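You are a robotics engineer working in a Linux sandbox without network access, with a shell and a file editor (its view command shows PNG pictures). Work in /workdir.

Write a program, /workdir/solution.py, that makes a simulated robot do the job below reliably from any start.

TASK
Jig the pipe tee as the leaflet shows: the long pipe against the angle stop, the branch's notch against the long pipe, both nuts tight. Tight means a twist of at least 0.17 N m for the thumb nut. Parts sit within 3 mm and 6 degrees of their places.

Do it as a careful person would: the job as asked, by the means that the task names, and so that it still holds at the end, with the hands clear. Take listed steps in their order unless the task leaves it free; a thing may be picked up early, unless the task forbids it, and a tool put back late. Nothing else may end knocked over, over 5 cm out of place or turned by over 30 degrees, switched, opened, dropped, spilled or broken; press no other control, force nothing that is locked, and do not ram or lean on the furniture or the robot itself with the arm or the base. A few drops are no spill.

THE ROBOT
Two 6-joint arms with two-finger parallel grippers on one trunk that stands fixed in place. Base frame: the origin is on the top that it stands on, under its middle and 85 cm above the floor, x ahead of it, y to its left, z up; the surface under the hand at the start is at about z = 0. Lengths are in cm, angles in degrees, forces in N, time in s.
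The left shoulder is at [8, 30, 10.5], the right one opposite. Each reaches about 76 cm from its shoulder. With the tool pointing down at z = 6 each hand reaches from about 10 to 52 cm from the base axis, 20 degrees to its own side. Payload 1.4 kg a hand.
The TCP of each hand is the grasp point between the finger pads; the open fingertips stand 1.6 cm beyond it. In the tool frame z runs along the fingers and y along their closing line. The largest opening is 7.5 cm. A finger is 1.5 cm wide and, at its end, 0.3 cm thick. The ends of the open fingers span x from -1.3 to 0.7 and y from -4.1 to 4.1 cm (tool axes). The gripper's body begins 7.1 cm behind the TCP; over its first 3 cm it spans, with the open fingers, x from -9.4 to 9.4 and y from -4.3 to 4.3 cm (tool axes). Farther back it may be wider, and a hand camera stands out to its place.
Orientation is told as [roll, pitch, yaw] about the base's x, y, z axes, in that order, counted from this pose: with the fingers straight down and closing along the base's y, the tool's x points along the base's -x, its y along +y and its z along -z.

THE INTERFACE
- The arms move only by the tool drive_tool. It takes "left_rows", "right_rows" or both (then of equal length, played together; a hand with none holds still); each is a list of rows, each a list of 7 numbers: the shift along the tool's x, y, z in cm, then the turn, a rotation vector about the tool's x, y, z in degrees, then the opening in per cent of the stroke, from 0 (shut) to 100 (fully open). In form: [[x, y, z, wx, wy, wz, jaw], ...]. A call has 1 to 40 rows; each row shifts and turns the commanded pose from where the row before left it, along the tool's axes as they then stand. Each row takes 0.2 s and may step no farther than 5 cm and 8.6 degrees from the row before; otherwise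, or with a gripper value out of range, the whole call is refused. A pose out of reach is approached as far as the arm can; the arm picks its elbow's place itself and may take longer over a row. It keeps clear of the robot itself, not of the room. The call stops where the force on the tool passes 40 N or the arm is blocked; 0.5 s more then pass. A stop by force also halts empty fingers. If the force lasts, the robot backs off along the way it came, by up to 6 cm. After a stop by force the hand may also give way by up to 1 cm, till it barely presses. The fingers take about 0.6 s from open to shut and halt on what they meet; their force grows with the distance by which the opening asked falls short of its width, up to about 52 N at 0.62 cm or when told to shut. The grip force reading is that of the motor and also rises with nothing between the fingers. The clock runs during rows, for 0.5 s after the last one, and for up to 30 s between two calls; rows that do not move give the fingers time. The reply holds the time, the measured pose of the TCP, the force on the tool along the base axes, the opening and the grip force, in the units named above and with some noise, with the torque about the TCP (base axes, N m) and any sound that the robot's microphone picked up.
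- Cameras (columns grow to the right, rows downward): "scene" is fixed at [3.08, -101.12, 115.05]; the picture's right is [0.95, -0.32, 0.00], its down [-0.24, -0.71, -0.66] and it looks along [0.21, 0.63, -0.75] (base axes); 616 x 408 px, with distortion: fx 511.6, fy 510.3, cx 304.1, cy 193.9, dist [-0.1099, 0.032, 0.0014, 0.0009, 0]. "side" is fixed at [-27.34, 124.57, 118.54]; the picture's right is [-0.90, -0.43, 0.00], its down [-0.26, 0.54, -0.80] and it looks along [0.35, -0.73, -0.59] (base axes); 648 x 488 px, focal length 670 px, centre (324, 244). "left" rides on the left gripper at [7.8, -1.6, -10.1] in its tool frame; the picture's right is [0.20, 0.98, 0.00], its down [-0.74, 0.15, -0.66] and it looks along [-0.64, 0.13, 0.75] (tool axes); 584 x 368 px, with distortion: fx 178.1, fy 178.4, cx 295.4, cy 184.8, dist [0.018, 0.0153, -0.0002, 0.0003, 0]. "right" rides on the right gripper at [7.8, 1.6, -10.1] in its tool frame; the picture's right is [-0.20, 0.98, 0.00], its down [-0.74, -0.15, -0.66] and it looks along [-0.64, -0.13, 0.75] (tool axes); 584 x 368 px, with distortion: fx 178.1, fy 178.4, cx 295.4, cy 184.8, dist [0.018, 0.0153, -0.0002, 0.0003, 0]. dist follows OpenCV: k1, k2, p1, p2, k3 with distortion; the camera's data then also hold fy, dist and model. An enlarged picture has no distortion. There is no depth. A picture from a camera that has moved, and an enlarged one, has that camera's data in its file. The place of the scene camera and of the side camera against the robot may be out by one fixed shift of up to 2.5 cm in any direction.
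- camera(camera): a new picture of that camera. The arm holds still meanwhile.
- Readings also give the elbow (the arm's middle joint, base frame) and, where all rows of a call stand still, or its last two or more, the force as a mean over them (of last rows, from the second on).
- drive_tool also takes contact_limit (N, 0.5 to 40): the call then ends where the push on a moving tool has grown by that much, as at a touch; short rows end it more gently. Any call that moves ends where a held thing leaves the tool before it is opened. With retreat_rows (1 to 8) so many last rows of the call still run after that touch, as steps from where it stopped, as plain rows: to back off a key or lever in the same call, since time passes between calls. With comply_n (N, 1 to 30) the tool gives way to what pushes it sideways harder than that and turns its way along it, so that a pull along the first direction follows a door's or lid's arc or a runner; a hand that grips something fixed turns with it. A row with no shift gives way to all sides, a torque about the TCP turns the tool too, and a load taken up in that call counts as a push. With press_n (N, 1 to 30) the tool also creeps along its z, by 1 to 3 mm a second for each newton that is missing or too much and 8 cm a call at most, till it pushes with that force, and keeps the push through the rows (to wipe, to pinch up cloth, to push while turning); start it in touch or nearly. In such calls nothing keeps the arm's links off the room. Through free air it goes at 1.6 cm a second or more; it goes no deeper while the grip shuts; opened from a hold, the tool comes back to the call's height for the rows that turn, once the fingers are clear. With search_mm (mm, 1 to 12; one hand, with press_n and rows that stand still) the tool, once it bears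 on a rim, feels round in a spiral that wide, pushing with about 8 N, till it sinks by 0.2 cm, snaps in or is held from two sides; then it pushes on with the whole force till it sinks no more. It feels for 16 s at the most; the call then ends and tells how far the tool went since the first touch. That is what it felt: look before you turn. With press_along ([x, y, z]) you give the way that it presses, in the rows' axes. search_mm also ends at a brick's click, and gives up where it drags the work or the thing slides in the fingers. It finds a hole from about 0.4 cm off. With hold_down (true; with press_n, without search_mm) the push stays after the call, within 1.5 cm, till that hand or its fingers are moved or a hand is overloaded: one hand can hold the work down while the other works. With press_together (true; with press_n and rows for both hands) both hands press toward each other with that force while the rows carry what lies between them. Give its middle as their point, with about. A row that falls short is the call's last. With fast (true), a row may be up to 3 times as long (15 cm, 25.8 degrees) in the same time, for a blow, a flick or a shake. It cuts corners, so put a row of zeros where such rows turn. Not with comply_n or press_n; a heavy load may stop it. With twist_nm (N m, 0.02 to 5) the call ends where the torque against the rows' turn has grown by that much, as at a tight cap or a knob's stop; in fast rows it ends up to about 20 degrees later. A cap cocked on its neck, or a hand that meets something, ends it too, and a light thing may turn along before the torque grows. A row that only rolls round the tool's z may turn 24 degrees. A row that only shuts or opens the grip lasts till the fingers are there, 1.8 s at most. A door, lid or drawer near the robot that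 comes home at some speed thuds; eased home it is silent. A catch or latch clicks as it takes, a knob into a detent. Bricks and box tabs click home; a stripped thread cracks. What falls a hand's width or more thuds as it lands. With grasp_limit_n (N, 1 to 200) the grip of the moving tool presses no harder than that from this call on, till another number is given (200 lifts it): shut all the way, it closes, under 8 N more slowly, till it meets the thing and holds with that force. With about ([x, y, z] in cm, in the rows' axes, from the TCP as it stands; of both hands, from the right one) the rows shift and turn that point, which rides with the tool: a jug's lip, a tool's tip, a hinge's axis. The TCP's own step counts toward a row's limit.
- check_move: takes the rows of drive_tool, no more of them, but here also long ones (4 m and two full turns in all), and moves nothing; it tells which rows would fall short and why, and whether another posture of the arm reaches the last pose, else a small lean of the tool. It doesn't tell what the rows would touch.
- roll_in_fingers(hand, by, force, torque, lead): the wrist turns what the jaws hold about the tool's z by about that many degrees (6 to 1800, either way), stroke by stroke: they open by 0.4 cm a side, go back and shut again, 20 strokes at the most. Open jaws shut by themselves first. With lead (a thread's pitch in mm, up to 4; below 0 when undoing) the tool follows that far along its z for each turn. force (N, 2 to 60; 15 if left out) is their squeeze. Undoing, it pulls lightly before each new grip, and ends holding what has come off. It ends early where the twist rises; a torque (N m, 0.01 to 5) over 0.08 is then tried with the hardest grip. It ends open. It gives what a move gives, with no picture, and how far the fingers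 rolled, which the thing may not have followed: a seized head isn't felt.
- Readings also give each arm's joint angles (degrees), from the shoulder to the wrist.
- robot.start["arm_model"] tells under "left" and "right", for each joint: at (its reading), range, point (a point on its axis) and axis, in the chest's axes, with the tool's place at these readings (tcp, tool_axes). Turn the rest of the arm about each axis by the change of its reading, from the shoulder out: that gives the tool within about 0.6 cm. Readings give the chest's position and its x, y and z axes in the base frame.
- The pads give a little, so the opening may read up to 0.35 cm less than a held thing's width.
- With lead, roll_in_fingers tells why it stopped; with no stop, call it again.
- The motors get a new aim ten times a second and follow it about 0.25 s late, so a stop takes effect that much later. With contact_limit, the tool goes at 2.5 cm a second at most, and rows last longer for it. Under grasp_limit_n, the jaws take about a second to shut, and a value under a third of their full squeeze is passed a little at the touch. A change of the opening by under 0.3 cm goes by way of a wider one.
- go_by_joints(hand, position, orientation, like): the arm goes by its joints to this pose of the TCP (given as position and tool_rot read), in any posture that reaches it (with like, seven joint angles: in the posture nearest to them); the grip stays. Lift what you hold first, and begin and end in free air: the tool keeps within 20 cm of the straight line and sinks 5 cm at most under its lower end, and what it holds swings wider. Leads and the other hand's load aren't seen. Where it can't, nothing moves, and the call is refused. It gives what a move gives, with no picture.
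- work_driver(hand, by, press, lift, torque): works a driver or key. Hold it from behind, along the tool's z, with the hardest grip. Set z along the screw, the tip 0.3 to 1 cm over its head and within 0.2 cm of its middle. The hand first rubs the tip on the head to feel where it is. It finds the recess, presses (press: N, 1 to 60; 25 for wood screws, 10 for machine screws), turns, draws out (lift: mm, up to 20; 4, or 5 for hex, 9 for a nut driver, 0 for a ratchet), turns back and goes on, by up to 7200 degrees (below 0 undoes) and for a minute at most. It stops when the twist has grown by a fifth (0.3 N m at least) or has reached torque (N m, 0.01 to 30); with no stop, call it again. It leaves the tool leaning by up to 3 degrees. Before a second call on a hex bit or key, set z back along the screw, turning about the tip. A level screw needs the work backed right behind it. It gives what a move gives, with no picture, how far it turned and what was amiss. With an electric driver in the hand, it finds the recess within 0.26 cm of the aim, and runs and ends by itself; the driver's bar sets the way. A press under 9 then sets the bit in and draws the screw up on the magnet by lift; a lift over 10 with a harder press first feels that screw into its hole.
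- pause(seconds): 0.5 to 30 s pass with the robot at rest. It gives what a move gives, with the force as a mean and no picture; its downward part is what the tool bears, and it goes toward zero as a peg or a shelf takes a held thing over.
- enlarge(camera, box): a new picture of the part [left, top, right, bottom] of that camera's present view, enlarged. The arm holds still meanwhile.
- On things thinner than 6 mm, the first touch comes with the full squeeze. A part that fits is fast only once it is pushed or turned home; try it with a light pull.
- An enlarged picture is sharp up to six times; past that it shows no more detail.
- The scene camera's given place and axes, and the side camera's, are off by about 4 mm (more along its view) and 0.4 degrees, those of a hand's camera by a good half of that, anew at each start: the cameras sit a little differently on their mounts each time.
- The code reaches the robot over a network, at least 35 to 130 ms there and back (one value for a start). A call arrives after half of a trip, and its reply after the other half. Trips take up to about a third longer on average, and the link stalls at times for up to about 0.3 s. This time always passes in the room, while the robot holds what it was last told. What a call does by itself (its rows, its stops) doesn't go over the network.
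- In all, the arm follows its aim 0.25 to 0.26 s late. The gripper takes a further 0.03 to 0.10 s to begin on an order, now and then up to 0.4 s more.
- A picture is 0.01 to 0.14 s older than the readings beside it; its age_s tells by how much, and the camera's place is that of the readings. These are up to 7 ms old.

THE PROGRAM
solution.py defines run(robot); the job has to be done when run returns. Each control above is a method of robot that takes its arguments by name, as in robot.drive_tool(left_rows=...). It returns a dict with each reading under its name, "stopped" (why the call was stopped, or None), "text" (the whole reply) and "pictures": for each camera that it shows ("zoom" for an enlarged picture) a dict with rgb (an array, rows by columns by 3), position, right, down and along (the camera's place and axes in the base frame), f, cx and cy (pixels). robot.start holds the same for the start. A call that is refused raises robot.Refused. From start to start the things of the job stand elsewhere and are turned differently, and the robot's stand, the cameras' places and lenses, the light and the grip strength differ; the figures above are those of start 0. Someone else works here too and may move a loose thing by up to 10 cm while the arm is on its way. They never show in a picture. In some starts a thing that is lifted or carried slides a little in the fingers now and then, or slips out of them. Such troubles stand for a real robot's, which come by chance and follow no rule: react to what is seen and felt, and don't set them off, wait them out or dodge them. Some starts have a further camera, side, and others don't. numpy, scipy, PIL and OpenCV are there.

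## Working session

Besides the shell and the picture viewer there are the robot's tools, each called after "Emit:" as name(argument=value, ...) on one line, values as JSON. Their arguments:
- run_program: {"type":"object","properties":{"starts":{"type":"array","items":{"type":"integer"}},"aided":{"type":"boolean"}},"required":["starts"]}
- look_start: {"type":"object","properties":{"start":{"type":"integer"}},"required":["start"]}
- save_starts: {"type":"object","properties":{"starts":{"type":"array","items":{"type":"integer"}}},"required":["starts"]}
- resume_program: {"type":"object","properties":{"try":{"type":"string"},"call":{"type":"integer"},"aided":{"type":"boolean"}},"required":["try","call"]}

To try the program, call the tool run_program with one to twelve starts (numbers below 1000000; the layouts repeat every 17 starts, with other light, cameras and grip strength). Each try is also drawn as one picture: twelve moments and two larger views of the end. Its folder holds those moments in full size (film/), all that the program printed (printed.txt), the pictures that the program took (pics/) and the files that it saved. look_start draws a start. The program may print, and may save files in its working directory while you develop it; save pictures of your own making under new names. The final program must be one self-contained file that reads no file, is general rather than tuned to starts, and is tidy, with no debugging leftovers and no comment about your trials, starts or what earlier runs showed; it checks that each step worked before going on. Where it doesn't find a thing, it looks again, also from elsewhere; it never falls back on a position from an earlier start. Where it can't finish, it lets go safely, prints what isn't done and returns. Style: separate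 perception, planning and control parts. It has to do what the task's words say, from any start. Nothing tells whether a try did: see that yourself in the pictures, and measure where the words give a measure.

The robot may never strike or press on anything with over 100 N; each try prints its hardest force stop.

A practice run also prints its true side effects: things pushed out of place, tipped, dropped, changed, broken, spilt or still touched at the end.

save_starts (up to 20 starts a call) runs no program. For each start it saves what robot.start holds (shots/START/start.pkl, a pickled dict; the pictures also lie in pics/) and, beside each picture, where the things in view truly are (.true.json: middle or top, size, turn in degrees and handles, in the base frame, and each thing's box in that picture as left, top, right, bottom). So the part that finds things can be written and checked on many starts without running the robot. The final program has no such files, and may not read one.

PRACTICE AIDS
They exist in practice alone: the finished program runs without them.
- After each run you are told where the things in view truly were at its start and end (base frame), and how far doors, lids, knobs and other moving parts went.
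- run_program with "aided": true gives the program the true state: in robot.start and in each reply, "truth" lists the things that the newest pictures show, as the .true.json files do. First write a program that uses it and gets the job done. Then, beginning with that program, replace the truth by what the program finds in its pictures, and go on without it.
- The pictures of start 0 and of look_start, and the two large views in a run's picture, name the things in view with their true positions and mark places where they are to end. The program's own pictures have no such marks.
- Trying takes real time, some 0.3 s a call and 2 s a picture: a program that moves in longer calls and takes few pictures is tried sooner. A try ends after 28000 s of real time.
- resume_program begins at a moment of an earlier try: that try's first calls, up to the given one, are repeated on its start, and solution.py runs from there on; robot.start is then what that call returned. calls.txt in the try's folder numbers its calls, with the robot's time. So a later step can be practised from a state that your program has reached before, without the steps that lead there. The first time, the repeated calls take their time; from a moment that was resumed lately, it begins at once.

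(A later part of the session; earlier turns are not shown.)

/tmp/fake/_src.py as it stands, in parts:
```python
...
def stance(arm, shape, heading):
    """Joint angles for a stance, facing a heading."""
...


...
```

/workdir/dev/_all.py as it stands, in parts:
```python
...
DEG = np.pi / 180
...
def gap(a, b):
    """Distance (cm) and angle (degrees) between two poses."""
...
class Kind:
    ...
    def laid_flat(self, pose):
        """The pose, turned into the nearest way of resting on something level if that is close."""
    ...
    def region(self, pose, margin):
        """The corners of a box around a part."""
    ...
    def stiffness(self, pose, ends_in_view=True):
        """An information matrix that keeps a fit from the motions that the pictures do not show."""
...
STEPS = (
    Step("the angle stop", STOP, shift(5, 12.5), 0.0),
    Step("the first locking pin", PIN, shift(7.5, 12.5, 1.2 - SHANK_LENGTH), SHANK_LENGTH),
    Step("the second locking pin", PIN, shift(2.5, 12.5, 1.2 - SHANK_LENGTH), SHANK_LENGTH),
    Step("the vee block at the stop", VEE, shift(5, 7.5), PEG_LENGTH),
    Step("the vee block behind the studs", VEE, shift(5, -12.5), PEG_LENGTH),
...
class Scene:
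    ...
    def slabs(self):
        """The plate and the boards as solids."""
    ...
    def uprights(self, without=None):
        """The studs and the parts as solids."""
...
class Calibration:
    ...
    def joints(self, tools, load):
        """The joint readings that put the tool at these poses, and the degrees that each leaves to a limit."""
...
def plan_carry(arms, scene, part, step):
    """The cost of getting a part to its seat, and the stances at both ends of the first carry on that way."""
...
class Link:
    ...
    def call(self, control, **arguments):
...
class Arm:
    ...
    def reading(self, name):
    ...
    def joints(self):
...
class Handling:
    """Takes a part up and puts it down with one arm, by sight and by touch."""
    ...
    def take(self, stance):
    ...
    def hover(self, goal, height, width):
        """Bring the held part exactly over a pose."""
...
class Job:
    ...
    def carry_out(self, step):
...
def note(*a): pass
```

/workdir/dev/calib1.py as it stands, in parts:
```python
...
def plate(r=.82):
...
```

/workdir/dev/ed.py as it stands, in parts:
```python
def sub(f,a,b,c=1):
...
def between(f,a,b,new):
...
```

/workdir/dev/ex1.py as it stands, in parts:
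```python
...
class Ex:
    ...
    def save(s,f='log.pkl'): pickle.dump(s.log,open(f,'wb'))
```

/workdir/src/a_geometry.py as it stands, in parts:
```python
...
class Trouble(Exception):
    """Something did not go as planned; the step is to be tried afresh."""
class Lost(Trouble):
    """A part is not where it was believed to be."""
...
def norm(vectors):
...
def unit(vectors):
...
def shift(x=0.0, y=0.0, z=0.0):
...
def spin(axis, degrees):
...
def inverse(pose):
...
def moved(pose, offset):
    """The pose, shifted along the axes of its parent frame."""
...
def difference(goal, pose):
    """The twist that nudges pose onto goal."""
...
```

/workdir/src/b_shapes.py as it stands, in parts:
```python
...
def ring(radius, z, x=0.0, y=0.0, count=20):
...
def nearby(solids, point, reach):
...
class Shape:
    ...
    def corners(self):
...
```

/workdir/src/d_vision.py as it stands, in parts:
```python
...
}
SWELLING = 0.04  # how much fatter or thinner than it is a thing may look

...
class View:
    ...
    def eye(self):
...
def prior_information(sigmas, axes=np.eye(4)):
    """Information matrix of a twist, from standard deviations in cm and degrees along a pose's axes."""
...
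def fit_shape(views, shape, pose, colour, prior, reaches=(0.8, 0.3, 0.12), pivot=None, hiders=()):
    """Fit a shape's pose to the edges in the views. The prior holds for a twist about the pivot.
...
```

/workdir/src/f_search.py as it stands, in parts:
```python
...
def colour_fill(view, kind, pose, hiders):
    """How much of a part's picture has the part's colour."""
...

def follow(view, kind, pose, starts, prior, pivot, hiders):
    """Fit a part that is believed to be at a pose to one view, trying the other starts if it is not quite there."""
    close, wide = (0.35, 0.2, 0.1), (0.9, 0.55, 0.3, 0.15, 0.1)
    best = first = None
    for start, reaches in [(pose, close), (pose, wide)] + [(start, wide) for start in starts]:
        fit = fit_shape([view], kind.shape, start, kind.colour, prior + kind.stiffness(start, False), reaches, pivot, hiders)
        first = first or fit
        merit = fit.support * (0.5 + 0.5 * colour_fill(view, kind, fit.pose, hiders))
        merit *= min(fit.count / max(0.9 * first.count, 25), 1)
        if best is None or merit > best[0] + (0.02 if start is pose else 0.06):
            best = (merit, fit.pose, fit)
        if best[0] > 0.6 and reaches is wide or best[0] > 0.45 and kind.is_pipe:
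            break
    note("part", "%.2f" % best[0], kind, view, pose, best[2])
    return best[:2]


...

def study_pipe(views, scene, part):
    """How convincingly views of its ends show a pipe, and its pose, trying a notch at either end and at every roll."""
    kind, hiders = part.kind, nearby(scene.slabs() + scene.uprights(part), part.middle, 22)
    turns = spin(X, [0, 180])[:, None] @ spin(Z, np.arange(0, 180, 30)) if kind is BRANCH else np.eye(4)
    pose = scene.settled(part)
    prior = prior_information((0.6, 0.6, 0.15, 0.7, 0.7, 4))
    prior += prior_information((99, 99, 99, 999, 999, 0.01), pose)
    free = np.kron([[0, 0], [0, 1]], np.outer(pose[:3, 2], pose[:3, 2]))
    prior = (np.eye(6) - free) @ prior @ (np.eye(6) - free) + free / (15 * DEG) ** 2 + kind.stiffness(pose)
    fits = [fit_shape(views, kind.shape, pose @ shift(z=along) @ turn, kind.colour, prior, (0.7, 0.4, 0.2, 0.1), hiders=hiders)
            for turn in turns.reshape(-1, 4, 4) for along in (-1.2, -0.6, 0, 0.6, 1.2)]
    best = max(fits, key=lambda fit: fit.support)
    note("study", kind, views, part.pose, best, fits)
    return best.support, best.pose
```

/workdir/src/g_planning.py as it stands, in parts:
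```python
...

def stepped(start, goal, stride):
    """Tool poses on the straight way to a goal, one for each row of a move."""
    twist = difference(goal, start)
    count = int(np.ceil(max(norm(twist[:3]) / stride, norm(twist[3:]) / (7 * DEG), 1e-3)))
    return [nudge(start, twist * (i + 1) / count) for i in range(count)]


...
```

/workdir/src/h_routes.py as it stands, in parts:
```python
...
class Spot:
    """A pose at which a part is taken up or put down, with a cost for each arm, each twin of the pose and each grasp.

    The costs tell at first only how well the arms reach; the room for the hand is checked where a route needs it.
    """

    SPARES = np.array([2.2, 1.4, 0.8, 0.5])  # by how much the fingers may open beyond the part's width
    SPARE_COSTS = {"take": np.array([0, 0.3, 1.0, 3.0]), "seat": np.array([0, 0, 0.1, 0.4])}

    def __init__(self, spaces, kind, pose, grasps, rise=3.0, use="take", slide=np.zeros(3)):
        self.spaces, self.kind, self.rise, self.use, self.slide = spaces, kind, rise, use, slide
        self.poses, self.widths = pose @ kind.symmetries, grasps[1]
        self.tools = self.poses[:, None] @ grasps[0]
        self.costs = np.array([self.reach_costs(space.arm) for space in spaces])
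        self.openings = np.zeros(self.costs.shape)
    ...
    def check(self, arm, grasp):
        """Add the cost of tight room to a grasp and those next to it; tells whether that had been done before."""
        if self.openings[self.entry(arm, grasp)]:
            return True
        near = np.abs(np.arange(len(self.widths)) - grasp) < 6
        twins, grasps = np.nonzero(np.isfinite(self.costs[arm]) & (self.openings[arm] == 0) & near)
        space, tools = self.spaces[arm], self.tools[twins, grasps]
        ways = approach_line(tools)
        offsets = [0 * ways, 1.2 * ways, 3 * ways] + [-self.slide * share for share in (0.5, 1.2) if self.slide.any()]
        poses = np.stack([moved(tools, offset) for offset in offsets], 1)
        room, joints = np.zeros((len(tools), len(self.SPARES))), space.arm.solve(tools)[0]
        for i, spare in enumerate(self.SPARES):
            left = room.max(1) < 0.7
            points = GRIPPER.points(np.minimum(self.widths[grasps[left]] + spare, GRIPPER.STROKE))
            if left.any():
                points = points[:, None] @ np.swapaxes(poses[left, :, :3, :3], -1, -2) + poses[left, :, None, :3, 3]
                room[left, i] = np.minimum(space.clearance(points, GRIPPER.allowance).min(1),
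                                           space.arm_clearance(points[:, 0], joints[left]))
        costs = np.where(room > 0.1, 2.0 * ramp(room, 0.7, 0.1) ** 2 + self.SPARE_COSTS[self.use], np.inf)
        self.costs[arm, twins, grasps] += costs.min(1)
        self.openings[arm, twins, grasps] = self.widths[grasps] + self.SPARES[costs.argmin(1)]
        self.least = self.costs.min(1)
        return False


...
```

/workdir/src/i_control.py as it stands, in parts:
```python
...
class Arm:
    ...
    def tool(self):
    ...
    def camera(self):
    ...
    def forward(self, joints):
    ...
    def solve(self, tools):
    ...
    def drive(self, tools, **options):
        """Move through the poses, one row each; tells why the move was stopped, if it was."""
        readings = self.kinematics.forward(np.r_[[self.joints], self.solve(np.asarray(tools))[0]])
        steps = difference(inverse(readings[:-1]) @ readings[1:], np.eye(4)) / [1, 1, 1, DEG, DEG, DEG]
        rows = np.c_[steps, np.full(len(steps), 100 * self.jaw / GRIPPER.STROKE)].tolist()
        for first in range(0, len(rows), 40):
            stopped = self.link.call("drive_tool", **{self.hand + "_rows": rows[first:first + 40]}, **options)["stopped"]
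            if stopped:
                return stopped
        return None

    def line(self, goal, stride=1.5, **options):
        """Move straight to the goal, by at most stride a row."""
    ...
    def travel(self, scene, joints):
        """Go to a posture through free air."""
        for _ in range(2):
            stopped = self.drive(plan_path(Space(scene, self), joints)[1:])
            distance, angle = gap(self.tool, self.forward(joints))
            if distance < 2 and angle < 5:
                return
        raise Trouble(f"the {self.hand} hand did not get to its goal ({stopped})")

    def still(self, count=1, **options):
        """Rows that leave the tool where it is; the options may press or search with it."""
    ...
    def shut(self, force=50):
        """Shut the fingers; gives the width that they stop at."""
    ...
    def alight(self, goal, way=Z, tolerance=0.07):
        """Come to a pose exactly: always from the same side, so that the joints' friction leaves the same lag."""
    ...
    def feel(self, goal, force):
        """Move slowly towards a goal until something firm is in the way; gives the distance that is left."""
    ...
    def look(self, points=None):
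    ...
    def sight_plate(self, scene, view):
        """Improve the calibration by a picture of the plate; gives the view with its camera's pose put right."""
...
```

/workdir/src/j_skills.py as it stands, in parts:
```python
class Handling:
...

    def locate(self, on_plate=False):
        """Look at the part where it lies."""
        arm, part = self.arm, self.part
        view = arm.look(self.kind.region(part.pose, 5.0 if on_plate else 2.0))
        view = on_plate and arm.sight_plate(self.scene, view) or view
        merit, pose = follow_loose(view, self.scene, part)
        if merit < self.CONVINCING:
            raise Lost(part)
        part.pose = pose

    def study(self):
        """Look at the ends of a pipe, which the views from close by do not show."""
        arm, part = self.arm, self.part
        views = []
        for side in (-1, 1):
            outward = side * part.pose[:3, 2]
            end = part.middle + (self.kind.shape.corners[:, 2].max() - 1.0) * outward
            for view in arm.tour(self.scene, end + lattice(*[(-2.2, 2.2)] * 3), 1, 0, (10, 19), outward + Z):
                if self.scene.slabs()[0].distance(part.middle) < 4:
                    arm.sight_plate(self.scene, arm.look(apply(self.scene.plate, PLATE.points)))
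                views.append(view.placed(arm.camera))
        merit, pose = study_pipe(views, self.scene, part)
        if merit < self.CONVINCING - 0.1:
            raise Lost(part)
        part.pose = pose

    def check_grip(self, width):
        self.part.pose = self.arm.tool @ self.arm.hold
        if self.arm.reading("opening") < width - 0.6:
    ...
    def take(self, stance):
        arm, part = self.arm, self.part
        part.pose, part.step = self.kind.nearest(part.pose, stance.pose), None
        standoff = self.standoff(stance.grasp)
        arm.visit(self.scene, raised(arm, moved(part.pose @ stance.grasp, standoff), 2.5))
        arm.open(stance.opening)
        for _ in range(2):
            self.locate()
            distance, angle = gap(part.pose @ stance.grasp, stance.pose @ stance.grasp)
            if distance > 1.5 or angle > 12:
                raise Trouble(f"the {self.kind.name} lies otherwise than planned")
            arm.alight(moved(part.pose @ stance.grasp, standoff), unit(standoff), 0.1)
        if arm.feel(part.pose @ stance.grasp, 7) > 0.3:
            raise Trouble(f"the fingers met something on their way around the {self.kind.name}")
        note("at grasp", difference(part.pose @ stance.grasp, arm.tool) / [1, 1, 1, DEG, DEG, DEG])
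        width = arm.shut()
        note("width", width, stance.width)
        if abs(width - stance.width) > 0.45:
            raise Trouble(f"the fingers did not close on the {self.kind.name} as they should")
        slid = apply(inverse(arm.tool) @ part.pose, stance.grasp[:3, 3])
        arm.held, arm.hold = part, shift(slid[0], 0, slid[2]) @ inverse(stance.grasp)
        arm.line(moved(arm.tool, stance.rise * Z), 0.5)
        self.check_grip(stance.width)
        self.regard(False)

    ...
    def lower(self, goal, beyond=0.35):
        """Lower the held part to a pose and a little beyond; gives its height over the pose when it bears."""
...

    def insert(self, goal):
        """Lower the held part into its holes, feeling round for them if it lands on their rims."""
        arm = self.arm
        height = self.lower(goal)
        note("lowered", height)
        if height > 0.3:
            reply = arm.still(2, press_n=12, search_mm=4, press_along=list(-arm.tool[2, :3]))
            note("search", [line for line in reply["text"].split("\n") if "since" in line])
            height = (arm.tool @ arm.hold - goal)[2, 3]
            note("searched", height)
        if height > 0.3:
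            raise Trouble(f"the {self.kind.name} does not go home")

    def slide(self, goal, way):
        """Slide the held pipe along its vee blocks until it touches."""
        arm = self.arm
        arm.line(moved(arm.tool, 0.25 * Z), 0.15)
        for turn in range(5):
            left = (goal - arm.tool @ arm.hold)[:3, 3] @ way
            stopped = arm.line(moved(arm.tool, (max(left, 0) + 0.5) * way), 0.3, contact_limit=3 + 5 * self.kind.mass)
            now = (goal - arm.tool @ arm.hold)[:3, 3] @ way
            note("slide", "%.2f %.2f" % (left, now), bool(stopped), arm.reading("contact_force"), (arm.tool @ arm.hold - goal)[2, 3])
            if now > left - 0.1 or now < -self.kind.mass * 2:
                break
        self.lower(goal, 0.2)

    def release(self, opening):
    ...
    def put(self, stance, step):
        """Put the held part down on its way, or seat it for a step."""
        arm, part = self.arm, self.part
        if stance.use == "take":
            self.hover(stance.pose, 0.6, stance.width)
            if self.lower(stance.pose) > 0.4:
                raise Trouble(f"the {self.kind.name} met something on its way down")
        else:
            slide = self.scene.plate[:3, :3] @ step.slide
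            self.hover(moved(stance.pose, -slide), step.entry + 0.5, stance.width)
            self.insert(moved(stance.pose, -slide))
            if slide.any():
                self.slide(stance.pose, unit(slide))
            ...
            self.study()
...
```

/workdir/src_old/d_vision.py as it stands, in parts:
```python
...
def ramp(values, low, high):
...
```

```bash
cd /workdir; cat > dev/t.py <<'E'
from ed import *
sub('d_vision.py','SWELLING = 0.04','SWELLING = 0.02')
between('f_search.py','def follow(view','def study_pipe','''def follow(view, kind, pose, starts, priors, pivot, hiders):
    """Fit a part to one view: close to where it is believed to be, under the first prior, or, if that explains the
    picture clearly better, freely from there or from the other starts. Gives how convincing that is, and the pose."""
    close, wide = (0.35, 0.2, 0.1), (0.9, 0.55, 0.3, 0.15, 0.1)
    best = first = None
    for start, prior, reaches in [(pose, priors[0], close)] + [(start, priors[1], wide) for start in [pose] + starts]:
        fit = fit_shape([view], kind.shape, start, kind.colour, prior + kind.stiffness(start, False), reaches, pivot, hiders)
        first = first or fit
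        merit = fit.support * (0.5 + 0.5 * colour_fill(view, kind, fit.pose, hiders))
        merit *= min(fit.count / max(0.9 * first.count, 25), 1)
        if best is None or merit > best[0] + 0.06:
            best = (merit, fit.pose, fit)
        if best[0] > 0.6 and reaches is wide or best[0] > 0.45 and kind.is_pipe:
            break
    note("part", "%.2f%s" % (best[0], "" if best[2] is first else " free"), kind, view, pose, best[2])
    return best[:2]


LYING = prior_information((0.5, 0.5, 0.2, 0.5, 0.5, 8))
SEATED = prior_information((0.05, 0.05, 0.05, 0.4, 0.4, 0.4))


def follow_loose(view, scene, part, prior=LYING):
    """How convincingly a view shows a part that lies near its last place, and its pose."""
    hiders = nearby(scene.slabs() + scene.uprights(part), part.middle, 16)
    pose = part.kind.laid_flat(part.pose)
    starts = [moved(pose, offset) for offset in ring(1.2, 0, count=4)]
    return follow(view, part.kind, pose, starts, (prior, LYING), part.middle, hiders)


def follow_held(view, scene, part, tool, hold):
    """How convincingly a view shows a part in the fingers, where it may have slid, and its pose."""
    slides = [spin(Y, angle) for angle in (-28, -14, 14, 28)] + [shift(x=-1), shift(x=1), shift(z=0.8)]
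    priors = [prior_information(sigmas, tool) for sigmas in ((0.04, 0.05, 0.04, 0.3, 0.25, 0.3), (0.3, 0.08, 0.3, 0.5, 5, 0.5))]
    hiders = nearby(scene.slabs() + scene.uprights(part), tool[:3, 3], 16)
    return follow(view, part.kind, tool @ hold, [tool @ slide @ hold for slide in slides], priors, tool[:3, 3], hiders)


def triangulate(views, scene, part):
    """The pose of a part at rest from several views, which tell its distance better than one."""
    kind, hiders = part.kind, nearby(scene.slabs() + scene.uprights(part), part.middle, 16)
    pose = kind.laid_flat(part.pose)
    fit = fit_shape(views, kind.shape, pose, kind.colour, LYING + kind.stiffness(pose, False), (0.3, 0.2, 0.1), part.middle, hiders)
    note("part", "joint", kind, views[-1], pose, fit)
    return fit.pose if fit.support > 0.4 else pose


''')
between('i_control.py','        readings = self.kinematics.forward(np.r_','        rows = np.c_','''        corners = self.kinematics.forward(np.r_[[self.joints], self.solve(np.asarray(tools))[0]])
        readings = np.array([corners[0], *(pose for a, b in zip(corners, corners[1:]) for pose in stepped(a, b, 4.8, 8.4))])
        steps = difference(inverse(readings[:-1]) @ readings[1:], np.eye(4)) / [1, 1, 1, DEG, DEG, DEG]
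''')
sub('g_planning.py','''def stepped(start, goal, stride):''','''def stepped(start, goal, stride, degrees=7.0):''')
sub('g_planning.py','(7 * DEG), 1e-3','(degrees * DEG), 1e-3')
between('j_skills.py','    def locate(self','    def study','''    def locate(self, on_plate=False, prior=LYING):
        """Look at the part where it lies; gives the view."""
        arm, part = self.arm, self.part
        view = arm.look(self.kind.region(part.pose, 5.0 if on_plate else 2.0))
        view = on_plate and arm.sight_plate(self.scene, view) or view
        merit, pose = follow_loose(view, self.scene, part, prior)
        if merit < self.CONVINCING:
            raise Lost(part)
        part.pose = pose
        return view

''')
between('j_skills.py','        for _ in range(2):\n            self.locate()','        width = arm.shut()','''        views = []
        for _ in range(2):
            views.append(self.locate())
            if len(views) > 1 and not self.kind.is_pipe:
                part.pose = triangulate(views, self.scene, part)
            distance, angle = gap(part.pose @ stance.grasp, stance.pose @ stance.grasp)
            if distance > 1.5 or angle > 12:
                raise Trouble(f"the {self.kind.name} lies otherwise than planned")
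            arm.alight(moved(part.pose @ stance.grasp, standoff), unit(standoff), 0.1)
        if arm.feel(part.pose @ stance.grasp, 7) > 0.3:
            raise Trouble(f"the fingers met something on their way around the {self.kind.name}")
        if not self.kind.is_pipe:
            part.pose = triangulate(views + [arm.look(self.kind.region(part.pose, 1.0))], self.scene, part)
        note("at grasp", difference(part.pose @ stance.grasp, arm.tool) / [1, 1, 1, DEG, DEG, DEG])
''')
between('j_skills.py','    def insert(self','    def slide','''    def insert(self, goal, entry):
        """Lower the held part into its holes. If it lands on their rims, try beside that place, mainly along the line
        of sight, where the camera tells least."""
        arm = self.arm
        height = self.lower(goal)
        along = unit((self.part.middle - arm.camera[:3, 3]) * [1, 1, 0]) * (1 if height < entry else -1)
        for ahead, aside in ((0.22, 0), (-0.22, 0), (0, 0.18), (0, -0.18), (0.45, 0), (-0.45, 0)):
            note("lowered", height)
            if height < max(entry - 0.6, 0.3):
                break
            beside = moved(goal, ahead * along + aside * np.cross(Z, along))
            arm.line(moved(arm.tool, 0.4 * Z), 0.3)
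            arm.alight(moved(beside, (height + 0.3) * Z) @ inverse(arm.hold), Z, 0.05)
            height = self.lower(beside)
        if height > 0.3:
            reply = arm.still(2, press_n=12, search_mm=6, press_along=list(-arm.tool[2, :3]))
            note("search", [line for line in reply["text"].split("\\n") if "since" in line])
            height = (arm.tool @ arm.hold - goal)[2, 3]
            note("searched", height)
        if height > 0.3:
            raise Trouble(f"the {self.kind.name} does not go home")

''')
between('j_skills.py','            self.insert(moved',None,'''            self.insert(moved(stance.pose, -slide), step.entry)
            if slide.any():
                self.slide(stance.pose, unit(slide))
        self.release(stance.opening)
        if self.kind.is_pipe:
            self.study()
        elif stance.use == "seat":
            part.pose = stance.pose
            self.locate(True, SEATED)
        else:
            self.locate(True)
        miss = difference(stance.pose, part.pose)
        note("put", miss / [1, 1, 1, DEG, DEG, DEG])
        if stance.use == "seat":
            if norm(miss[:2]) > 0.25 or abs(miss[2]) > 0.3 or norm(miss[3:]) > 5 * DEG:
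                raise Trouble(f"{step.name} does not sit right")
            part.pose, part.step = stance.pose, step
''')
sub('h_routes.py','[2.2, 1.4, 0.8, 0.5]','[2.2, 1.4, 0.8, 0.45]')
sub('h_routes.py','np.where(room > 0.1, 2.0 * ramp(room, 0.7, 0.1) ** 2','np.where(room > (0.1 if self.use == "take" else 0.0), 2.0 * ramp(room, 0.7, 0.1) ** 2')
E
cd dev; python t.py; cat plan.py; cat > x.py <<'E'
for step in STEPS[:9]:
    if not any(p.step is step for p in job.scene.parts):
        job.carry_out(step);save(step.name)
E
cat cfg.json; grep STATE ../runs/014_start0/log.txt ../runs/015_start0/log.txt ../runs/016_start4[0268]/log.txt
```

```text
"""offline test of the route planner on true layouts"""
from fake import *
from det import truth_of,Y0
import _all
def build(n):
    job=Job(Fake(n));sc=job.scene=Scene(shift(32.5,Y0[n%17],3));seen=set()
    for t in truth_of(n):
        nm=t['name'];c=np.array(t.get('centre',[0,0,0]));
        if 'yaw' not in t: continue
        R=spin(Z,t['yaw'])
        if nm=='tooling board': sc.boards.append(moved(R,[c[0],c[1],2.1]))
        if nm=='pipe board': sc.boards.append(moved(R,[c[0],c[1],1.55]))
        k={'vee block':VEE,'angle stop':STOP,'locking pin':PIN,'thumb nut':NUT,'bridge clamp':CLAMP,'long pipe':LONG_PIPE,'notched branch pipe':BRANCH}.get(nm)
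        if not k: continue
        if k in(LONG_PIPE,BRANCH): R=spin(Z,t['yaw']+90)@spin(Y,90);c[2]=3.25
        elif k is CLAMP: R=R@(spin(X,90) if t['tilt']==90 else spin(Y,t['tilt']))
        elif t['tilt']==90: R=R@spin(X,90)
        sc.parts.append(Part(k,moved(R,c-apply(R,k.middle))))
    if len(sc.boards)<2:
        p=[p for p in sc.parts if p.kind is LONG_PIPE][0];sc.boards.append(moved(levelled(p.pose@spin(Y,-90)@spin(Z,90),1.55),[1,-5,0]))
    return job
if __name__=='__main__':
  for n in map(int,sys.argv[1:]):
    job=build(n);sc=job.scene;arms=[a for a in job.arms if norm(a.kinematics.base-sc.plate[:3,3])<62];out=[];T0=time.time()
    for step in STEPS:
        o=''
        for leg in range(4):
            t0=time.time()
            c=[p for p in sc.parts if p.kind is step.kind and not p.step]
            if not c: o+='missing';break
            if leg==0: part=min(c,key=lambda p:norm(p.middle-sc.plate[:3,3]))
            cost,st=plan_carry(arms,sc,part,step)
            if not st: o+='NONE';part.pose=sc.plate@step.seat;part.step=step;break
            tl=[np.degrees(np.arccos(-(s.pose@s.grasp)[2,2])) for s in st]
            o+=f"{st[0].arm.hand[0].upper()}{cost:.1f}[{tl[0]:.0f},{tl[1]:.0f}]"
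            part.pose=st[1].pose
            if st[1].use=='seat': part.step=step;break
        out.append(step.kind.name.split()[0][:3]+':'+o)
    print(n,' '.join(out),'%.0fs'%(time.time()-T0),flush=True)
{"script":"/workdir/dev/x.py","troubles":4}
../runs/014_start0/log.txt:[26 256s 52r] STATE the second locking pin resume at 25
../runs/014_start0/log.txt:[52 299s 118r] STATE the vee block at the stop resume at 51
../runs/014_start0/log.txt:[95 370s 229r] STATE the vee block behind the studs resume at 94
../runs/014_start0/log.txt:[118 408s 283r] STATE the branch's vee block resume at 117
../runs/015_start0/log.txt:[45 478s 123r] STATE the long pipe resume at 43
../runs/016_start40/log.txt:[64 121s 369r] STATE stock resume at 63
../runs/016_start40/log.txt:[100 216s 446r] STATE the angle stop resume at 99
../runs/016_start40/log.txt:[124 249s 492r] STATE the first locking pin resume at 123
../runs/016_start40/log.txt:[149 283s 530r] STATE the second locking pin resume at 148
../runs/016_start42/log.txt:[76 153s 379r] STATE stock resume at 75
../runs/016_start42/log.txt:[115 252s 461r] STATE the angle stop resume at 114
../runs/016_start42/log.txt:[155 326s 563r] STATE the first locking pin resume at 154
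../runs/016_start42/log.txt:[177 369s 627r] STATE the second locking pin resume at 176
../runs/016_start42/log.txt:[207 416s 679r] STATE the vee block at the stop resume at 206
../runs/016_start42/log.txt:[252 490s 761r] STATE the vee block behind the studs resume at 251
../runs/016_start46/log.txt:[80 166s 405r] STATE stock resume at 79
../runs/016_start46/log.txt:[173 371s 593r] STATE the angle stop resume at 172
../runs/016_start46/log.txt:[195 405s 637r] STATE the first locking pin resume at 194
../runs/016_start46/log.txt:[218 436s 677r] STATE the second locking pin resume at 217
../runs/016_start48/log.txt:[66 120s 390r] STATE stock resume at 65
../runs/016_start48/log.txt:[103 219s 468r] STATE the angle stop resume at 102
../runs/016_start48/log.txt:[127 250s 510r] STATE the first locking pin resume at 126
../runs/016_start48/log.txt:[149 283s 549r] STATE the second locking pin resume at 148
```

Emit:
resume_program(try="015_start0", call=285, aided=true)

```text
start 0: the program ran to its end; ended at 594 s after 72 calls; force stops 0; side effects: none; picture: runs/017_start0/film.png
truly, at the start (base frame, cm): vee block middle [41.0, 26.0, 3.0], turned -90.0 degrees; vee block middle [41.5, 33.7, 2.1], turned -176.0 degrees; vee block middle [29.0, 26.0, 3.0], turned -90.0 degrees; angle stop middle [22.6, 26.0, 4.4], turned -90.0 degrees; locking pin middle [38.7, 9.2, 2.8], turned -23.0 degrees; locking pin middle [19.1, 8.2, 2.8], turned -180.0 degrees; long pipe middle [33.4, -38.0, 3.3], turned -98.0 degrees; notched branch pipe middle [37.9, -48.2, 3.3], turned -98.0 degrees; bridge clamp middle [19.9, -47.8, 2.6], turned -66.0 degrees; thumb nut middle [26.1, 18.5, 2.9], turned -171.0 degrees; thumb nut middle [21.3, 18.8, 2.9], turned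 -147.0 degrees; tooling board middle [32.5, 21.5, 1.1], turned -90.0 degrees; pipe board middle [32.7, -43.0, 1.2], turned -98.0 degrees; hollow metal block middle [59.2, -20.9, 5.6], turned -90.0 degrees; fixture plate middle [32.5, -9.0, 5.3], turned -90.0 degrees; steel base plate middle [59.4, -20.8, 0.4], turned -90.0 degrees
truly, at the end (base frame, cm): vee block middle [37.5, -1.5, 3.9], turned 0.0 degrees; vee block middle [37.5, -21.5, 3.9], turned -180.0 degrees; vee block middle [30.0, -9.0, 3.9], turned -90.0 degrees; angle stop middle [37.6, 3.2, 5.3], turned 0.0 degrees; locking pin middle [35.0, 3.5, 4.4], turned -11.0 degrees; locking pin middle [40.0, 3.5, 4.4], turned 14.0 degrees; long pipe middle [37.5, -11.2, 6.6], turned 0.0 degrees; notched branch pipe middle [30.6, -9.0, 6.6], turned -90.0 degrees; bridge clamp middle [37.4, -16.5, 8.2], turned 0.0 degrees; thumb nut middle [26.1, 18.5, 2.9], turned -171.0 degrees; thumb nut middle [21.3, 18.8, 2.9], turned -147.0 degrees; fixture plate middle [32.5, -9.0, 5.3], turned -90.0 degrees; emergency stop knob middle [9.0, 53.4, 8.2], slid to 0.0 (shut 0.0, open 0.7); knurled fixture pin middle [55.0, -10.0, 0.9], turned -19.0 degrees; flat fixture stop middle [55.0, -7.2, 0.6], turned -90.0 degrees; hollow metal block middle [59.2, -20.9, 5.6], turned -90.0 degrees
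truly, parts that move: emergency stop knob slides from 0 (shut) to 7 (open) mm: 0 at the start, 0 to 0 on the way, 0 at the end; axis far button slides from 0 (shut) to 4 (open) mm: -0 at the start, -0 to -0 on the way, -0 at the end; axis home button slides from 0 (shut) to 4 (open) mm: -0 at the start, -0 to -0 on the way, -0 at the end
real 167.89227294921875 cpu 11.520158735
```

```bash
cd /workdir; r=$(ls runs | tail -1); dev/lg $r | head -120
```

```text
[0 0s] step the branch
[4 488s] study branch pipe sup 0.66 n 290 [39.02 -48.04 3.19] axis [0.99 -0.13 -0. ] x [0.01 0.04 1. ] [0.66 0.66 0.66 0.51 0.46 0.43]
 err [-0.04 0.12 -0.11] true [5.4 -39.2 0.3] yaw -98.0 tilt 90
[4 488s] route branch pipe 1.0543292016921242 [('right', (0.0)), ('right', (0.0))]
[7 497s] 0.63 branch pipe sup 0.64 n 225 [39.02 -48.07 3.05] d [-0. -0.04 -0.13] [0.04 0.35 -0.41]
 err [-0.05 0.08 -0.25] true [5.4 -39.2 0.3] yaw -98.0 tilt 90
[11 503s] 0.64 branch pipe sup 0.65 n 216 [39.02 -48.08 3.04] d [0. -0. -0.01] [0.05 0.37 0.04]
 err [-0.05 0.08 -0.26] true [5.4 -39.2 0.3] yaw -98.0 tilt 90
[12 505s] feel -0.03 [-0.4 -0.5 0.7] False
[12 505s] at grasp [-0.12 0.05 0.02 0.15 0.25 -0.33]
[14 508s] width 3.33 3.37
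[16 510s] 0.52 branch pipe sup 0.56 n 166 [39.05 -48.08 5.69] d [0.01 0.02 0.06] [0.01 0.05 0.01]
 err [-0.12 0.07 -0.11] true [5.5 -39.2 2.8] yaw -98.0 tilt 90
[18 515s] plate right sup 0.79 n 273 [-0.01 0.03 0.06] [-0.12 -0.29 0.04]
[18 515s] 0.55 branch pipe sup 0.58 n 164 [29.93 -9.12 9.49] d [-0. -0.02 -0.01] [-0. 0.02 -0.13]
 err [0.06 0.05 0.09] true [-3.3 -0.1 6.4] yaw -90.0 tilt 90
[18 515s] hover [-0.1 0.05 -1.91 0.24 0.08 0.01]
[20 517s] plate right sup 0.79 n 257 [-0. -0.02 0.06] [0.14 -0.11 -0.02]
[20 517s] 0.59 branch pipe sup 0.61 n 164 [29.81 -9.11 7.86] d [-0. -0.01 -0.02] [-0. 0.04 -0.05]
 err [0.04 0.06 0.06] true [-3.4 -0.1 4.8] yaw -90.0 tilt 90
[20 517s] hover [0.02 0.04 -0.27 0.07 0.27 0.08]
[21 519s] feel 0.32 [-0.8 -0.7 -2.6] True
[22 521s] feel 0.29 [-0.5 -0.8 0.9] True
[22 521s] lowered -0.06267128670667788
[24 524s] slide 1.51 -0.15 False [-2. -1.5 -3.3] 0.0318411592106429
[25 525s] slide -0.15 -0.21 False [-3.8 -0.6 -2.8] 0.1176014005434709
[26 526s] feel 0.24 [-3.1 -0.4 0.6] False
[32 532s] plate right sup 0.85 n 244 [-0.02 -0.02 -0.11] [-0.18 0.09 -0.19]
[35 537s] plate right sup 0.85 n 128 [-0.1 -0.06 -0.02] [0.68 -0.23 0.24]
[35 537s] study branch pipe sup 0.63 n 224 [31.29 -9.04 6.53] axis [1. 0.02 -0. ] x [0. 0.02 1. ] [0.63 0.63 0.61 0.57 0.4 0.39]
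 err [0.03 0.01 -0.07] true [-1.9 0. 3.6] yaw -90.0 tilt 90
[35 537s] put [0.03 -0.01 0.06 1.02 -0.21 -0.32]
[35 537s] STATE the branch resume at 33
[35 537s] step the bridge clamp
[35 537s] route bridge clamp 0.9060718528522274 [('right', (0.1)), ('right', (0.8))]
[38 547s] 0.59 bridge clamp sup 0.61 n 218 [21.19 -47.93 3.38] d [-0.05 -0.09 -0.3 ] [-0.32 0.58 0.27]
 err [0.12 0.05 -0.28] true [-12.6 -38.8 -0.4] yaw -66.0 tilt 0
[41 551s] 0.55 bridge clamp sup 0.58 n 215 [21.26 -47.94 3.31] d [0.08 0. -0.07] [-0.2 0. 0.31]
 err [0.2 0.05 -0.35] true [-12.6 -38.8 -0.4] yaw -66.0 tilt 0
[41 551s] joint bridge clamp sup 0.53 n 430 [21.25 -48.04 3.22] d [-0.01 -0.1 -0.09] [-0.78 0.24 -0.11]
 err [0.18 -0.07 -0.44] true [-12.6 -38.8 -0.4] yaw -66.0 tilt 0
[44 556s] feel 0.03 [0.2 0. 0.4] False
[45 556s] joint bridge clamp sup 0.55 n 639 [21.27 -48.06 3.19] d [0.02 -0.01 -0.03] [-0.76 0. 0.09]
 err [0.21 -0.09 -0.47] true [-12.6 -38.8 -0.4] yaw -66.0 tilt 0
[45 556s] at grasp [-0.01 -0.05 -0.07 0.02 -0.2 0.12]
[47 559s] width 2.16 2.2
[49 560s] 0.59 bridge clamp sup 0.66 n 117 [21.23 -48.01 6.07] d [-0.02 -0.01 0.02] [0.1 -0.06 0.35]
 err [0.27 -0.24 -0.39] true [-12.7 -38.6 2.4] yaw -66.0 tilt 0
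[51 565s] plate right sup 0.92 n 64 [0.01 -0.25 0.11] [0.88 0.15 0.03]
[51 565s] 0.77 bridge clamp sup 0.81 n 116 [38.3 -16.7 14.91] d [-0. -0.02 -0.01] [0.13 0.25 -0.16]
 err [0.33 -0.04 -0.25] true [4.7 -7.7 11.1] yaw -1.0 tilt 1
[51 565s] hover [-0.05 0.23 -1.79 0.09 -0.52 0.42]
[56 572s] plate right sup 0.92 n 66 [-0.04 -0.11 0.06] [1.09 0.02 0.33]
[56 572s] 0.73 bridge clamp sup 0.77 n 118 [38.24 -16.35 13.16] d [0. -0.01 0. ] [0.13 0.15 -0.1 ]
 err [0.28 -0.08 -0.3 ] true [4.7 -7.3 9.4] yaw 0.0 tilt 1
[56 572s] hover [0.02 -0.12 -0.04 -0.15 -0.19 -0.01]
[60 577s] plate right sup 0.92 n 66 [0.03 -0.18 0.06] [0.76 0.17 0.06]
[60 577s] 0.74 bridge clamp sup 0.78 n 118 [38.23 -16.49 13.11] d [-0.01 0.01 -0.01] [0.12 0.11 -0.04]
 err [0.27 -0.02 -0.25] true [4.7 -7.5 9.3] yaw 0.0 tilt 0
[60 577s] hover [0.03 0.02 0.01 0.05 -0.07 -0.05]
[61 579s] feel 3.33 [-1.2 -1.1 0.2] True
[62 580s] feel 3.33 [-1.3 -0.8 -0.6] True
[62 580s] lowered 2.9791323401386904
[68 590s] feel 0.23 [-0.2 0.1 -0.6] False
[68 590s] lowered -0.10633312250558724
[72 594s] plate right sup 0.94 n 66 [-0. -0.11 0.05] [0.84 -0.08 0.29]
[72 594s] 0.74 bridge clamp sup 0.74 n 193 [38.19 -16.44 9.25] d [-0.07 0.02 -0.07] [-0.5 -0.39 -0.24]
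 err [0.04 0.01 -0.01] true [4.9 -7.5 5.2] yaw 0.0 tilt 1
[72 594s] put [0.07 -0.02 0.07 0.5 0.39 0.24]
[72 594s] STATE the bridge clamp resume at 71
```

```bash
cd /workdir; cat > dev/x.py <<'E'
sc=job.scene;step=STEPS[9]
part=min([p for p in sc.parts if p.kind is NUT and not p.step],key=lambda p:norm(p.middle-sc.plate[:3,3]))
g=NUT.grasps;keep=g[0][:,2,2]<-.999
def truth(tag): log(tag,[(t['centre'],t['yaw'],t['tilt'],{k:v for k,v in t.items() if k not in('name','centre','yaw','tilt','box','size')}) for t in L.get('truth',[]) if 'nut' in t['name'] or 'clamp' in t['name']])
for leg in range(3):
    if leg==1: NUT.__dict__['grasps']=tuple(c[keep] for c in g)
    cost,st=plan_carry(job.workers,sc,part,step)
    if st[1].use=='seat' and leg==0:
        NUT.__dict__['grasps']=tuple(c[keep] for c in g);cost,st=plan_carry(job.workers,sc,part,step)
    h=Handling(st[0].arm,sc,part);h.take(st[0])
    if st[1].use=='seat': break
    h.put(st[1],step)
arm=h.arm
h.hover(st[1].pose,step.entry+0.5,st[1].width)
save('nut hover')
log('height',h.lower(st[1].pose),arm.joints/DEG)
arm.look(NUT.region(part.pose,2));truth('on')
E
cat > dev/cfg.json <<'E'
{"script":"/workdir/dev/x.py","troubles":4}
E
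tail -3 runs/017_start0/calls.txt; ls runs/017_start0/*.pkl
```

```text
355 592.5 s drive_tool
356 594.0 s drive_tool
357 594.1 s enlarge
runs/017_start0/out.pkl
runs/017_start0/state_536.60.pkl
runs/017_start0/state_594.00.pkl
```

Emit:
resume_program(try="017_start0", call=356, aided=true)

```text
start 0: the program ran to its end; ended at 685 s after 54 calls; force stops 0; side effects: tee nut0 is still touched; picture: runs/018_start0/film.png
truly, at the start (base frame, cm): vee block middle [41.0, 26.0, 3.0], turned -90.0 degrees; vee block middle [41.5, 33.7, 2.1], turned -176.0 degrees; vee block middle [29.0, 26.0, 3.0], turned -90.0 degrees; angle stop middle [22.6, 26.0, 4.4], turned -90.0 degrees; locking pin middle [38.7, 9.2, 2.8], turned -23.0 degrees; locking pin middle [19.1, 8.2, 2.8], turned -180.0 degrees; long pipe middle [33.4, -38.0, 3.3], turned -98.0 degrees; notched branch pipe middle [37.9, -48.2, 3.3], turned -98.0 degrees; bridge clamp middle [19.9, -47.8, 2.6], turned -66.0 degrees; thumb nut middle [26.1, 18.5, 2.9], turned -171.0 degrees; thumb nut middle [21.3, 18.8, 2.9], turned -147.0 degrees; tooling board middle [32.5, 21.5, 1.1], turned -90.0 degrees; pipe board middle [32.7, -43.0, 1.2], turned -98.0 degrees; hollow metal block middle [59.2, -20.9, 5.6], turned -90.0 degrees; fixture plate middle [32.5, -9.0, 5.3], turned -90.0 degrees; steel base plate middle [59.4, -20.8, 0.4], turned -90.0 degrees
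truly, at the end (base frame, cm): vee block middle [37.5, -1.5, 3.9], turned 0.0 degrees; vee block middle [37.5, -21.5, 3.9], turned -180.0 degrees; vee block middle [30.0, -9.0, 3.9], turned -90.0 degrees; angle stop middle [37.6, 3.2, 5.3], turned 0.0 degrees; locking pin middle [35.0, 3.5, 4.4], turned -11.0 degrees; locking pin middle [40.0, 3.5, 4.4], turned 14.0 degrees; long pipe middle [37.5, -11.2, 6.6], turned 0.0 degrees; notched branch pipe middle [30.6, -9.0, 6.6], turned -90.0 degrees; bridge clamp middle [37.4, -16.5, 8.2], turned 0.0 degrees; thumb nut middle [35.0, -16.5, 10.8], turned -5.0 degrees; fixture plate middle [32.5, -9.0, 5.3], turned -90.0 degrees; emergency stop knob middle [9.0, 53.4, 8.2], slid to 0.0 (shut 0.0, open 0.7); axis far button middle [3.5, 61.2, 6.0], slid to -0.0 (shut 0.0, open 0.4); knurled fixture pin middle [55.0, -10.0, 0.9], turned -19.0 degrees; flat fixture stop middle [55.0, -7.2, 0.6], turned -90.0 degrees; hollow metal block middle [59.2, -20.9, 5.6], turned -90.0 degrees
truly, parts that move: emergency stop knob slides from 0 (shut) to 7 (open) mm: 0 at the start, 0 to 0 on the way, 0 at the end; axis far button slides from 0 (shut) to 4 (open) mm: -0 at the start, -0 to -0 on the way, -0 at the end; axis home button slides from 0 (shut) to 4 (open) mm: -0 at the start, -0 to -0 on the way, -0 at the end
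real 145.70355200767517 cpu 8.126376895
```

```bash
cd /workdir; r=$(ls runs | tail -1); W=250 dev/lg $r | head -120
```

```text
[0 0s] route thumb nut 2.65455088618034 [('right', (2.5)), ('right', (0.2))]
[0 0s] route thumb nut 4.436410133078446 [('left', (0.2)), ('left', (0.2)), ('right', (0.2)), ('right', (0.8))]
[6 613s] 0.61 thumb nut sup 0.62 n 136 [26.32 18.48 2.33] d [-0.12 0.21 0.41] [-0.39 -0.28 -0. ]
 err [-0.08 0.1 0.23] true [-6.4 27.5 -0.1] yaw -171.0 tilt 0
[9 617s] 0.67 thumb nut sup 0.68 n 136 [26.31 18.57 2.39] d [-0.01 0.09 0.07] [-0.27 -0.19 -0. ]
 err [-0.09 0.19 0.29] true [-6.4 27.5 -0.1] yaw -171.0 tilt 0
[9 617s] joint thumb nut sup 0.59 n 272 [26.34 18.5 2.3 ] d [0.03 -0.08 -0.09] [-0.62 -0.44 0. ]
 err [-0.07 0.12 0.2 ] true [-6.4 27.5 -0.1] yaw -171.0 tilt 0
[13 623s] feel 0.08 [-0.6 -0.3 0.2] False
[14 623s] joint thumb nut sup 0.59 n 408 [26.38 18.44 2.18] d [0.04 -0.06 -0.12] [-0.86 -0.66 0. ]
 err [-0.04 0.07 0.08] true [-6.4 27.5 -0.1] yaw -171.0 tilt 0
[14 623s] at grasp [0.05 -0.08 -0.2 -0.11 -0.12 0.17]
[16 626s] width 2.34 2.48
[18 628s] 0.63 thumb nut sup 0.76 n 92 [26.47 18.43 5.04] d [-0.01 -0.02 0.01] [-0.09 -0.1 0. ]
 err [-0.05 0.16 0.14] true [-6.3 27.4 2.7] yaw -171.0 tilt 0
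[20 633s] plate left sup 0.93 n 95 [0.06 -0. 0.06] [-0.08 0.21 0.17]
[20 633s] 0.68 thumb nut sup 0.69 n 94 [26.99 1.02 5.67] d [-0. 0. 0.01] [-0.02 0.09 -0. ]
 err [0.06 0.03 0.17] true [-6.1 10.1 3.3] yaw 87.0 tilt 1
[20 633s] hover [0.2 0.04 -2.07 0.21 -0.32 -0.45]
[22 635s] plate left sup 0.91 n 92 [-0.08 -0.05 -0.03] [-0.06 0.09 -0.04]
[22 635s] 0.65 thumb nut sup 0.71 n 92 [27.15 1.04 3.52] d [0. -0. 0.] [-0.03 0.05 0. ]
 err [0.12 0.04 0.22] true [-6. 10.1 1.1] yaw 86.0 tilt 1
[22 635s] hover [0.04 0.03 0.08 0.05 -0.15 0.61]
[23 636s] feel 0.52 [-0.8 0.7 -0.8] True
[24 638s] feel 0.53 [-1.2 1.8 -0.1] True
[28 641s] plate left sup 0.89 n 165 [-0.01 -0.01 -0.04] [0.04 -0.07 0.12]
[28 641s] 0.58 thumb nut sup 0.60 n 136 [27.21 1.03 3.18] d [0.09 0.01 -0. ] [-0.03 0.11 0. ]
 err [0.08 0.04 0.18] true [-5.9 10.1 0.8] yaw 86.0 tilt 0
[28 641s] put [-0.02 0.03 -0.18 0.03 -0.11 0.72]
[28 641s] route thumb nut 0.9939991071370551 [('right', (0.2)), ('right', (0.8))]
[34 659s] 0.68 thumb nut sup 0.69 n 135 [27.07 0.92 3.38] d [-0.14 -0.11 0.2 ] [-0.13 -0.27 0. ]
 err [-0.06 -0.08 0.38] true [-5.9 10.1 0.8] yaw 86.0 tilt 0
[38 664s] 0.64 thumb nut sup 0.66 n 136 [26.97 0.95 3.36] d [-0.1 0.03 -0.02] [-0.13 -0.14 0. ]
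 err [-0.16 -0.04 0.36] true [-5.9 10.1 0.8] yaw 86.0 tilt 0
[38 664s] joint thumb nut sup 0.54 n 271 [27.21 0.89 3. ] d [0.25 -0.06 -0.35] [-0.21 -0.49 -0. ]
 err [0.07 -0.1 0. ] true [-5.9 10.1 0.8] yaw 86.0 tilt 0
[40 668s] feel 0.00 [0.7 0.7 0.2] False
[41 668s] joint thumb nut sup 0.55 n 407 [27.23 0.89 2.96] d [0.03 -0. -0.04] [-0.36 -0.97 0. ]
 err [0.09 -0.1 -0.04] true [-5.9 10.1 0.8] yaw 86.0 tilt 0
[41 668s] at grasp [-0.05 -0.04 -0.05 -0.17 -0.41 0.01]
[43 670s] width 2.37 2.48
[45 672s] 0.63 thumb nut sup 0.64 n 92 [27.3 1.01 5.66] d [-0.05 -0. -0.01] [-0.03 -0.11 0. ]
 err [0.06 -0.09 -0.04] true [-5.8 10.2 3.5] yaw 86.0 tilt 0
[47 676s] plate right sup 0.84 n 154 [-0.04 -0.02 0.03] [-0.13 -0.38 -0.13]
[47 676s] 0.61 thumb nut sup 0.61 n 94 [35.67 -16.57 13.16] d [0.01 -0. 0.02] [-0.11 -0.02 -0. ]
 err [0. 0.03 -0.04] true [2.4 -7.6 11. ] yaw -5.0 tilt 1
[47 676s] hover [0.09 0.08 -2.16 0.12 0.36 -0.15]
[51 682s] plate right sup 0.83 n 147 [-0.06 -0.03 0. ] [-0. -0.27 -0.03]
[51 682s] 0.52 thumb nut sup 0.52 n 94 [35.71 -16.51 10.88] d [0. 0. 0.01] [-0.09 -0.01 -0. ]
 err [-0.05 -0.01 -0.02] true [2.5 -7.5 8.7] yaw -5.0 tilt 1
[51 682s] hover [0.05 0.02 0.12 0.22 0.09 -0.22]
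[51 682s] STATE nut hover resume at 50
[52 684s] feel 0.98 [-1.5 -0.9 -1.6] True
[53 685s] feel 0.97 [-0.8 -1. 0. ] True
[53 685s] height 0.6228867608889832 [18.65 5.75 98.83 73.85 92.47 109.49]
[54 685s] on [([37.4, -16.5, 8.2], 0.0, 1, {'foot_top_z': [7.1, 9.3]}), ([35.0, -16.5, 10.8], -5.0, 0, {'foot_top_z': [10.0, 11.6]}), ([21.3, 18.8, 2.9], -147.0, 0, {'foot_top_z': [2.1, 3.7]})]
```

```bash
cd /workdir; cat > dev/x.py <<'E'
sc=job.scene;step=STEPS[9]
arm=[a for a in job.arms if a.held][0];part=arm.held
def truth(tag):
    arm.look(NUT.region(seat,2))
    log(tag,[(t['centre'],t['yaw'],t['tilt'],{k:v for k,v in t.items() if k not in('name','centre','yaw','tilt','box','size','foot_top_z')}) for t in L.get('truth',[]) if ('nut' in t['name'] or 'clamp' in t['name']) and t['centre'][2]>6],'q',arm.joints[5]/DEG,'off',(arm.tool@hold)[:3,3]-seat[:3,3],arm.reading('moment'),arm.reading('contact_force'))
h=Handling(arm,sc,part);hold=arm.hold
for a in range(0,360,30): log(a,arm.solve(sc.plate@step.seat@spin(Z,a)@inverse(arm.hold))[0]/DEG)
seat=min(sc.plate@step.seat@ALL_TURNS,key=lambda p:abs(arm.solve(p@inverse(arm.hold))[0][5]))
h.hover(seat,step.entry+0.5,2.48);log('height',h.lower(seat));truth('on');save('on stud')
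for i in range(6):
    r=job.link.call('roll_in_fingers',hand=arm.hand,by=[60,300,720,1800,1800,360][i],lead=1.25,torque=0.3,force=20)
    log([l for l in r['text'].split('\n') if not l.startswith(('left','chest','right_'))]);truth('rolled')
E
tail -6 runs/018_start0/calls.txt; ls runs/018_start0/*.pkl
```

```text
405 680.3 s drive_tool
406 681.9 s drive_tool
407 682.0 s enlarge
408 684.0 s drive_tool
409 685.1 s drive_tool
410 685.3 s enlarge
runs/018_start0/out.pkl
runs/018_start0/state_681.90.pkl
```

Emit:
resume_program(try="018_start0", call=406, aided=true)

```text
start 0: the program ran to its end; ended at 713 s after 20 calls; force stops 0; side effects: none; picture: runs/019_start0/film.png
truly, at the start (base frame, cm): vee block middle [41.0, 26.0, 3.0], turned -90.0 degrees; vee block middle [41.5, 33.7, 2.1], turned -176.0 degrees; vee block middle [29.0, 26.0, 3.0], turned -90.0 degrees; angle stop middle [22.6, 26.0, 4.4], turned -90.0 degrees; locking pin middle [38.7, 9.2, 2.8], turned -23.0 degrees; locking pin middle [19.1, 8.2, 2.8], turned -180.0 degrees; long pipe middle [33.4, -38.0, 3.3], turned -98.0 degrees; notched branch pipe middle [37.9, -48.2, 3.3], turned -98.0 degrees; bridge clamp middle [19.9, -47.8, 2.6], turned -66.0 degrees; thumb nut middle [26.1, 18.5, 2.9], turned -171.0 degrees; thumb nut middle [21.3, 18.8, 2.9], turned -147.0 degrees; tooling board middle [32.5, 21.5, 1.1], turned -90.0 degrees; pipe board middle [32.7, -43.0, 1.2], turned -98.0 degrees; hollow metal block middle [59.2, -20.9, 5.6], turned -90.0 degrees; fixture plate middle [32.5, -9.0, 5.3], turned -90.0 degrees; steel base plate middle [59.4, -20.8, 0.4], turned -90.0 degrees
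truly, at the end (base frame, cm): vee block middle [37.5, -1.5, 3.9], turned 0.0 degrees; vee block middle [37.5, -21.5, 3.9], turned -180.0 degrees; vee block middle [30.0, -9.0, 3.9], turned -90.0 degrees; angle stop middle [37.6, 3.2, 5.3], turned 0.0 degrees; locking pin middle [35.0, 3.5, 4.4], turned -11.0 degrees; locking pin middle [40.0, 3.5, 4.4], turned 14.0 degrees; long pipe middle [37.5, -11.2, 6.6], turned 0.0 degrees; notched branch pipe middle [30.6, -9.0, 6.6], turned -90.0 degrees; bridge clamp middle [37.5, -16.5, 8.2], turned 0.0 degrees; thumb nut middle [34.1, -15.4, 4.3], turned 69.0 degrees; fixture plate middle [32.5, -9.0, 5.3], turned -90.0 degrees; emergency stop knob middle [9.0, 53.4, 8.2], slid to 0.0 (shut 0.0, open 0.7); axis far button middle [3.5, 61.2, 6.0], slid to -0.0 (shut 0.0, open 0.4); knurled fixture pin middle [55.0, -10.0, 0.9], turned -19.0 degrees; flat fixture stop middle [55.0, -7.2, 0.6], turned -90.0 degrees; axis home button middle [3.5, 66.2, 6.0], slid to -0.0 (shut 0.0, open 0.4)
truly, parts that move: emergency stop knob slides from 0 (shut) to 7 (open) mm: 0 at the start, 0 to 0 on the way, 0 at the end; axis far button slides from 0 (shut) to 4 (open) mm: -0 at the start, -0 to -0 on the way, -0 at the end; axis home button slides from 0 (shut) to 4 (open) mm: -0 at the start, -0 to -0 on the way, -0 at the end
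real 40.840752840042114 cpu 1.603577901
```

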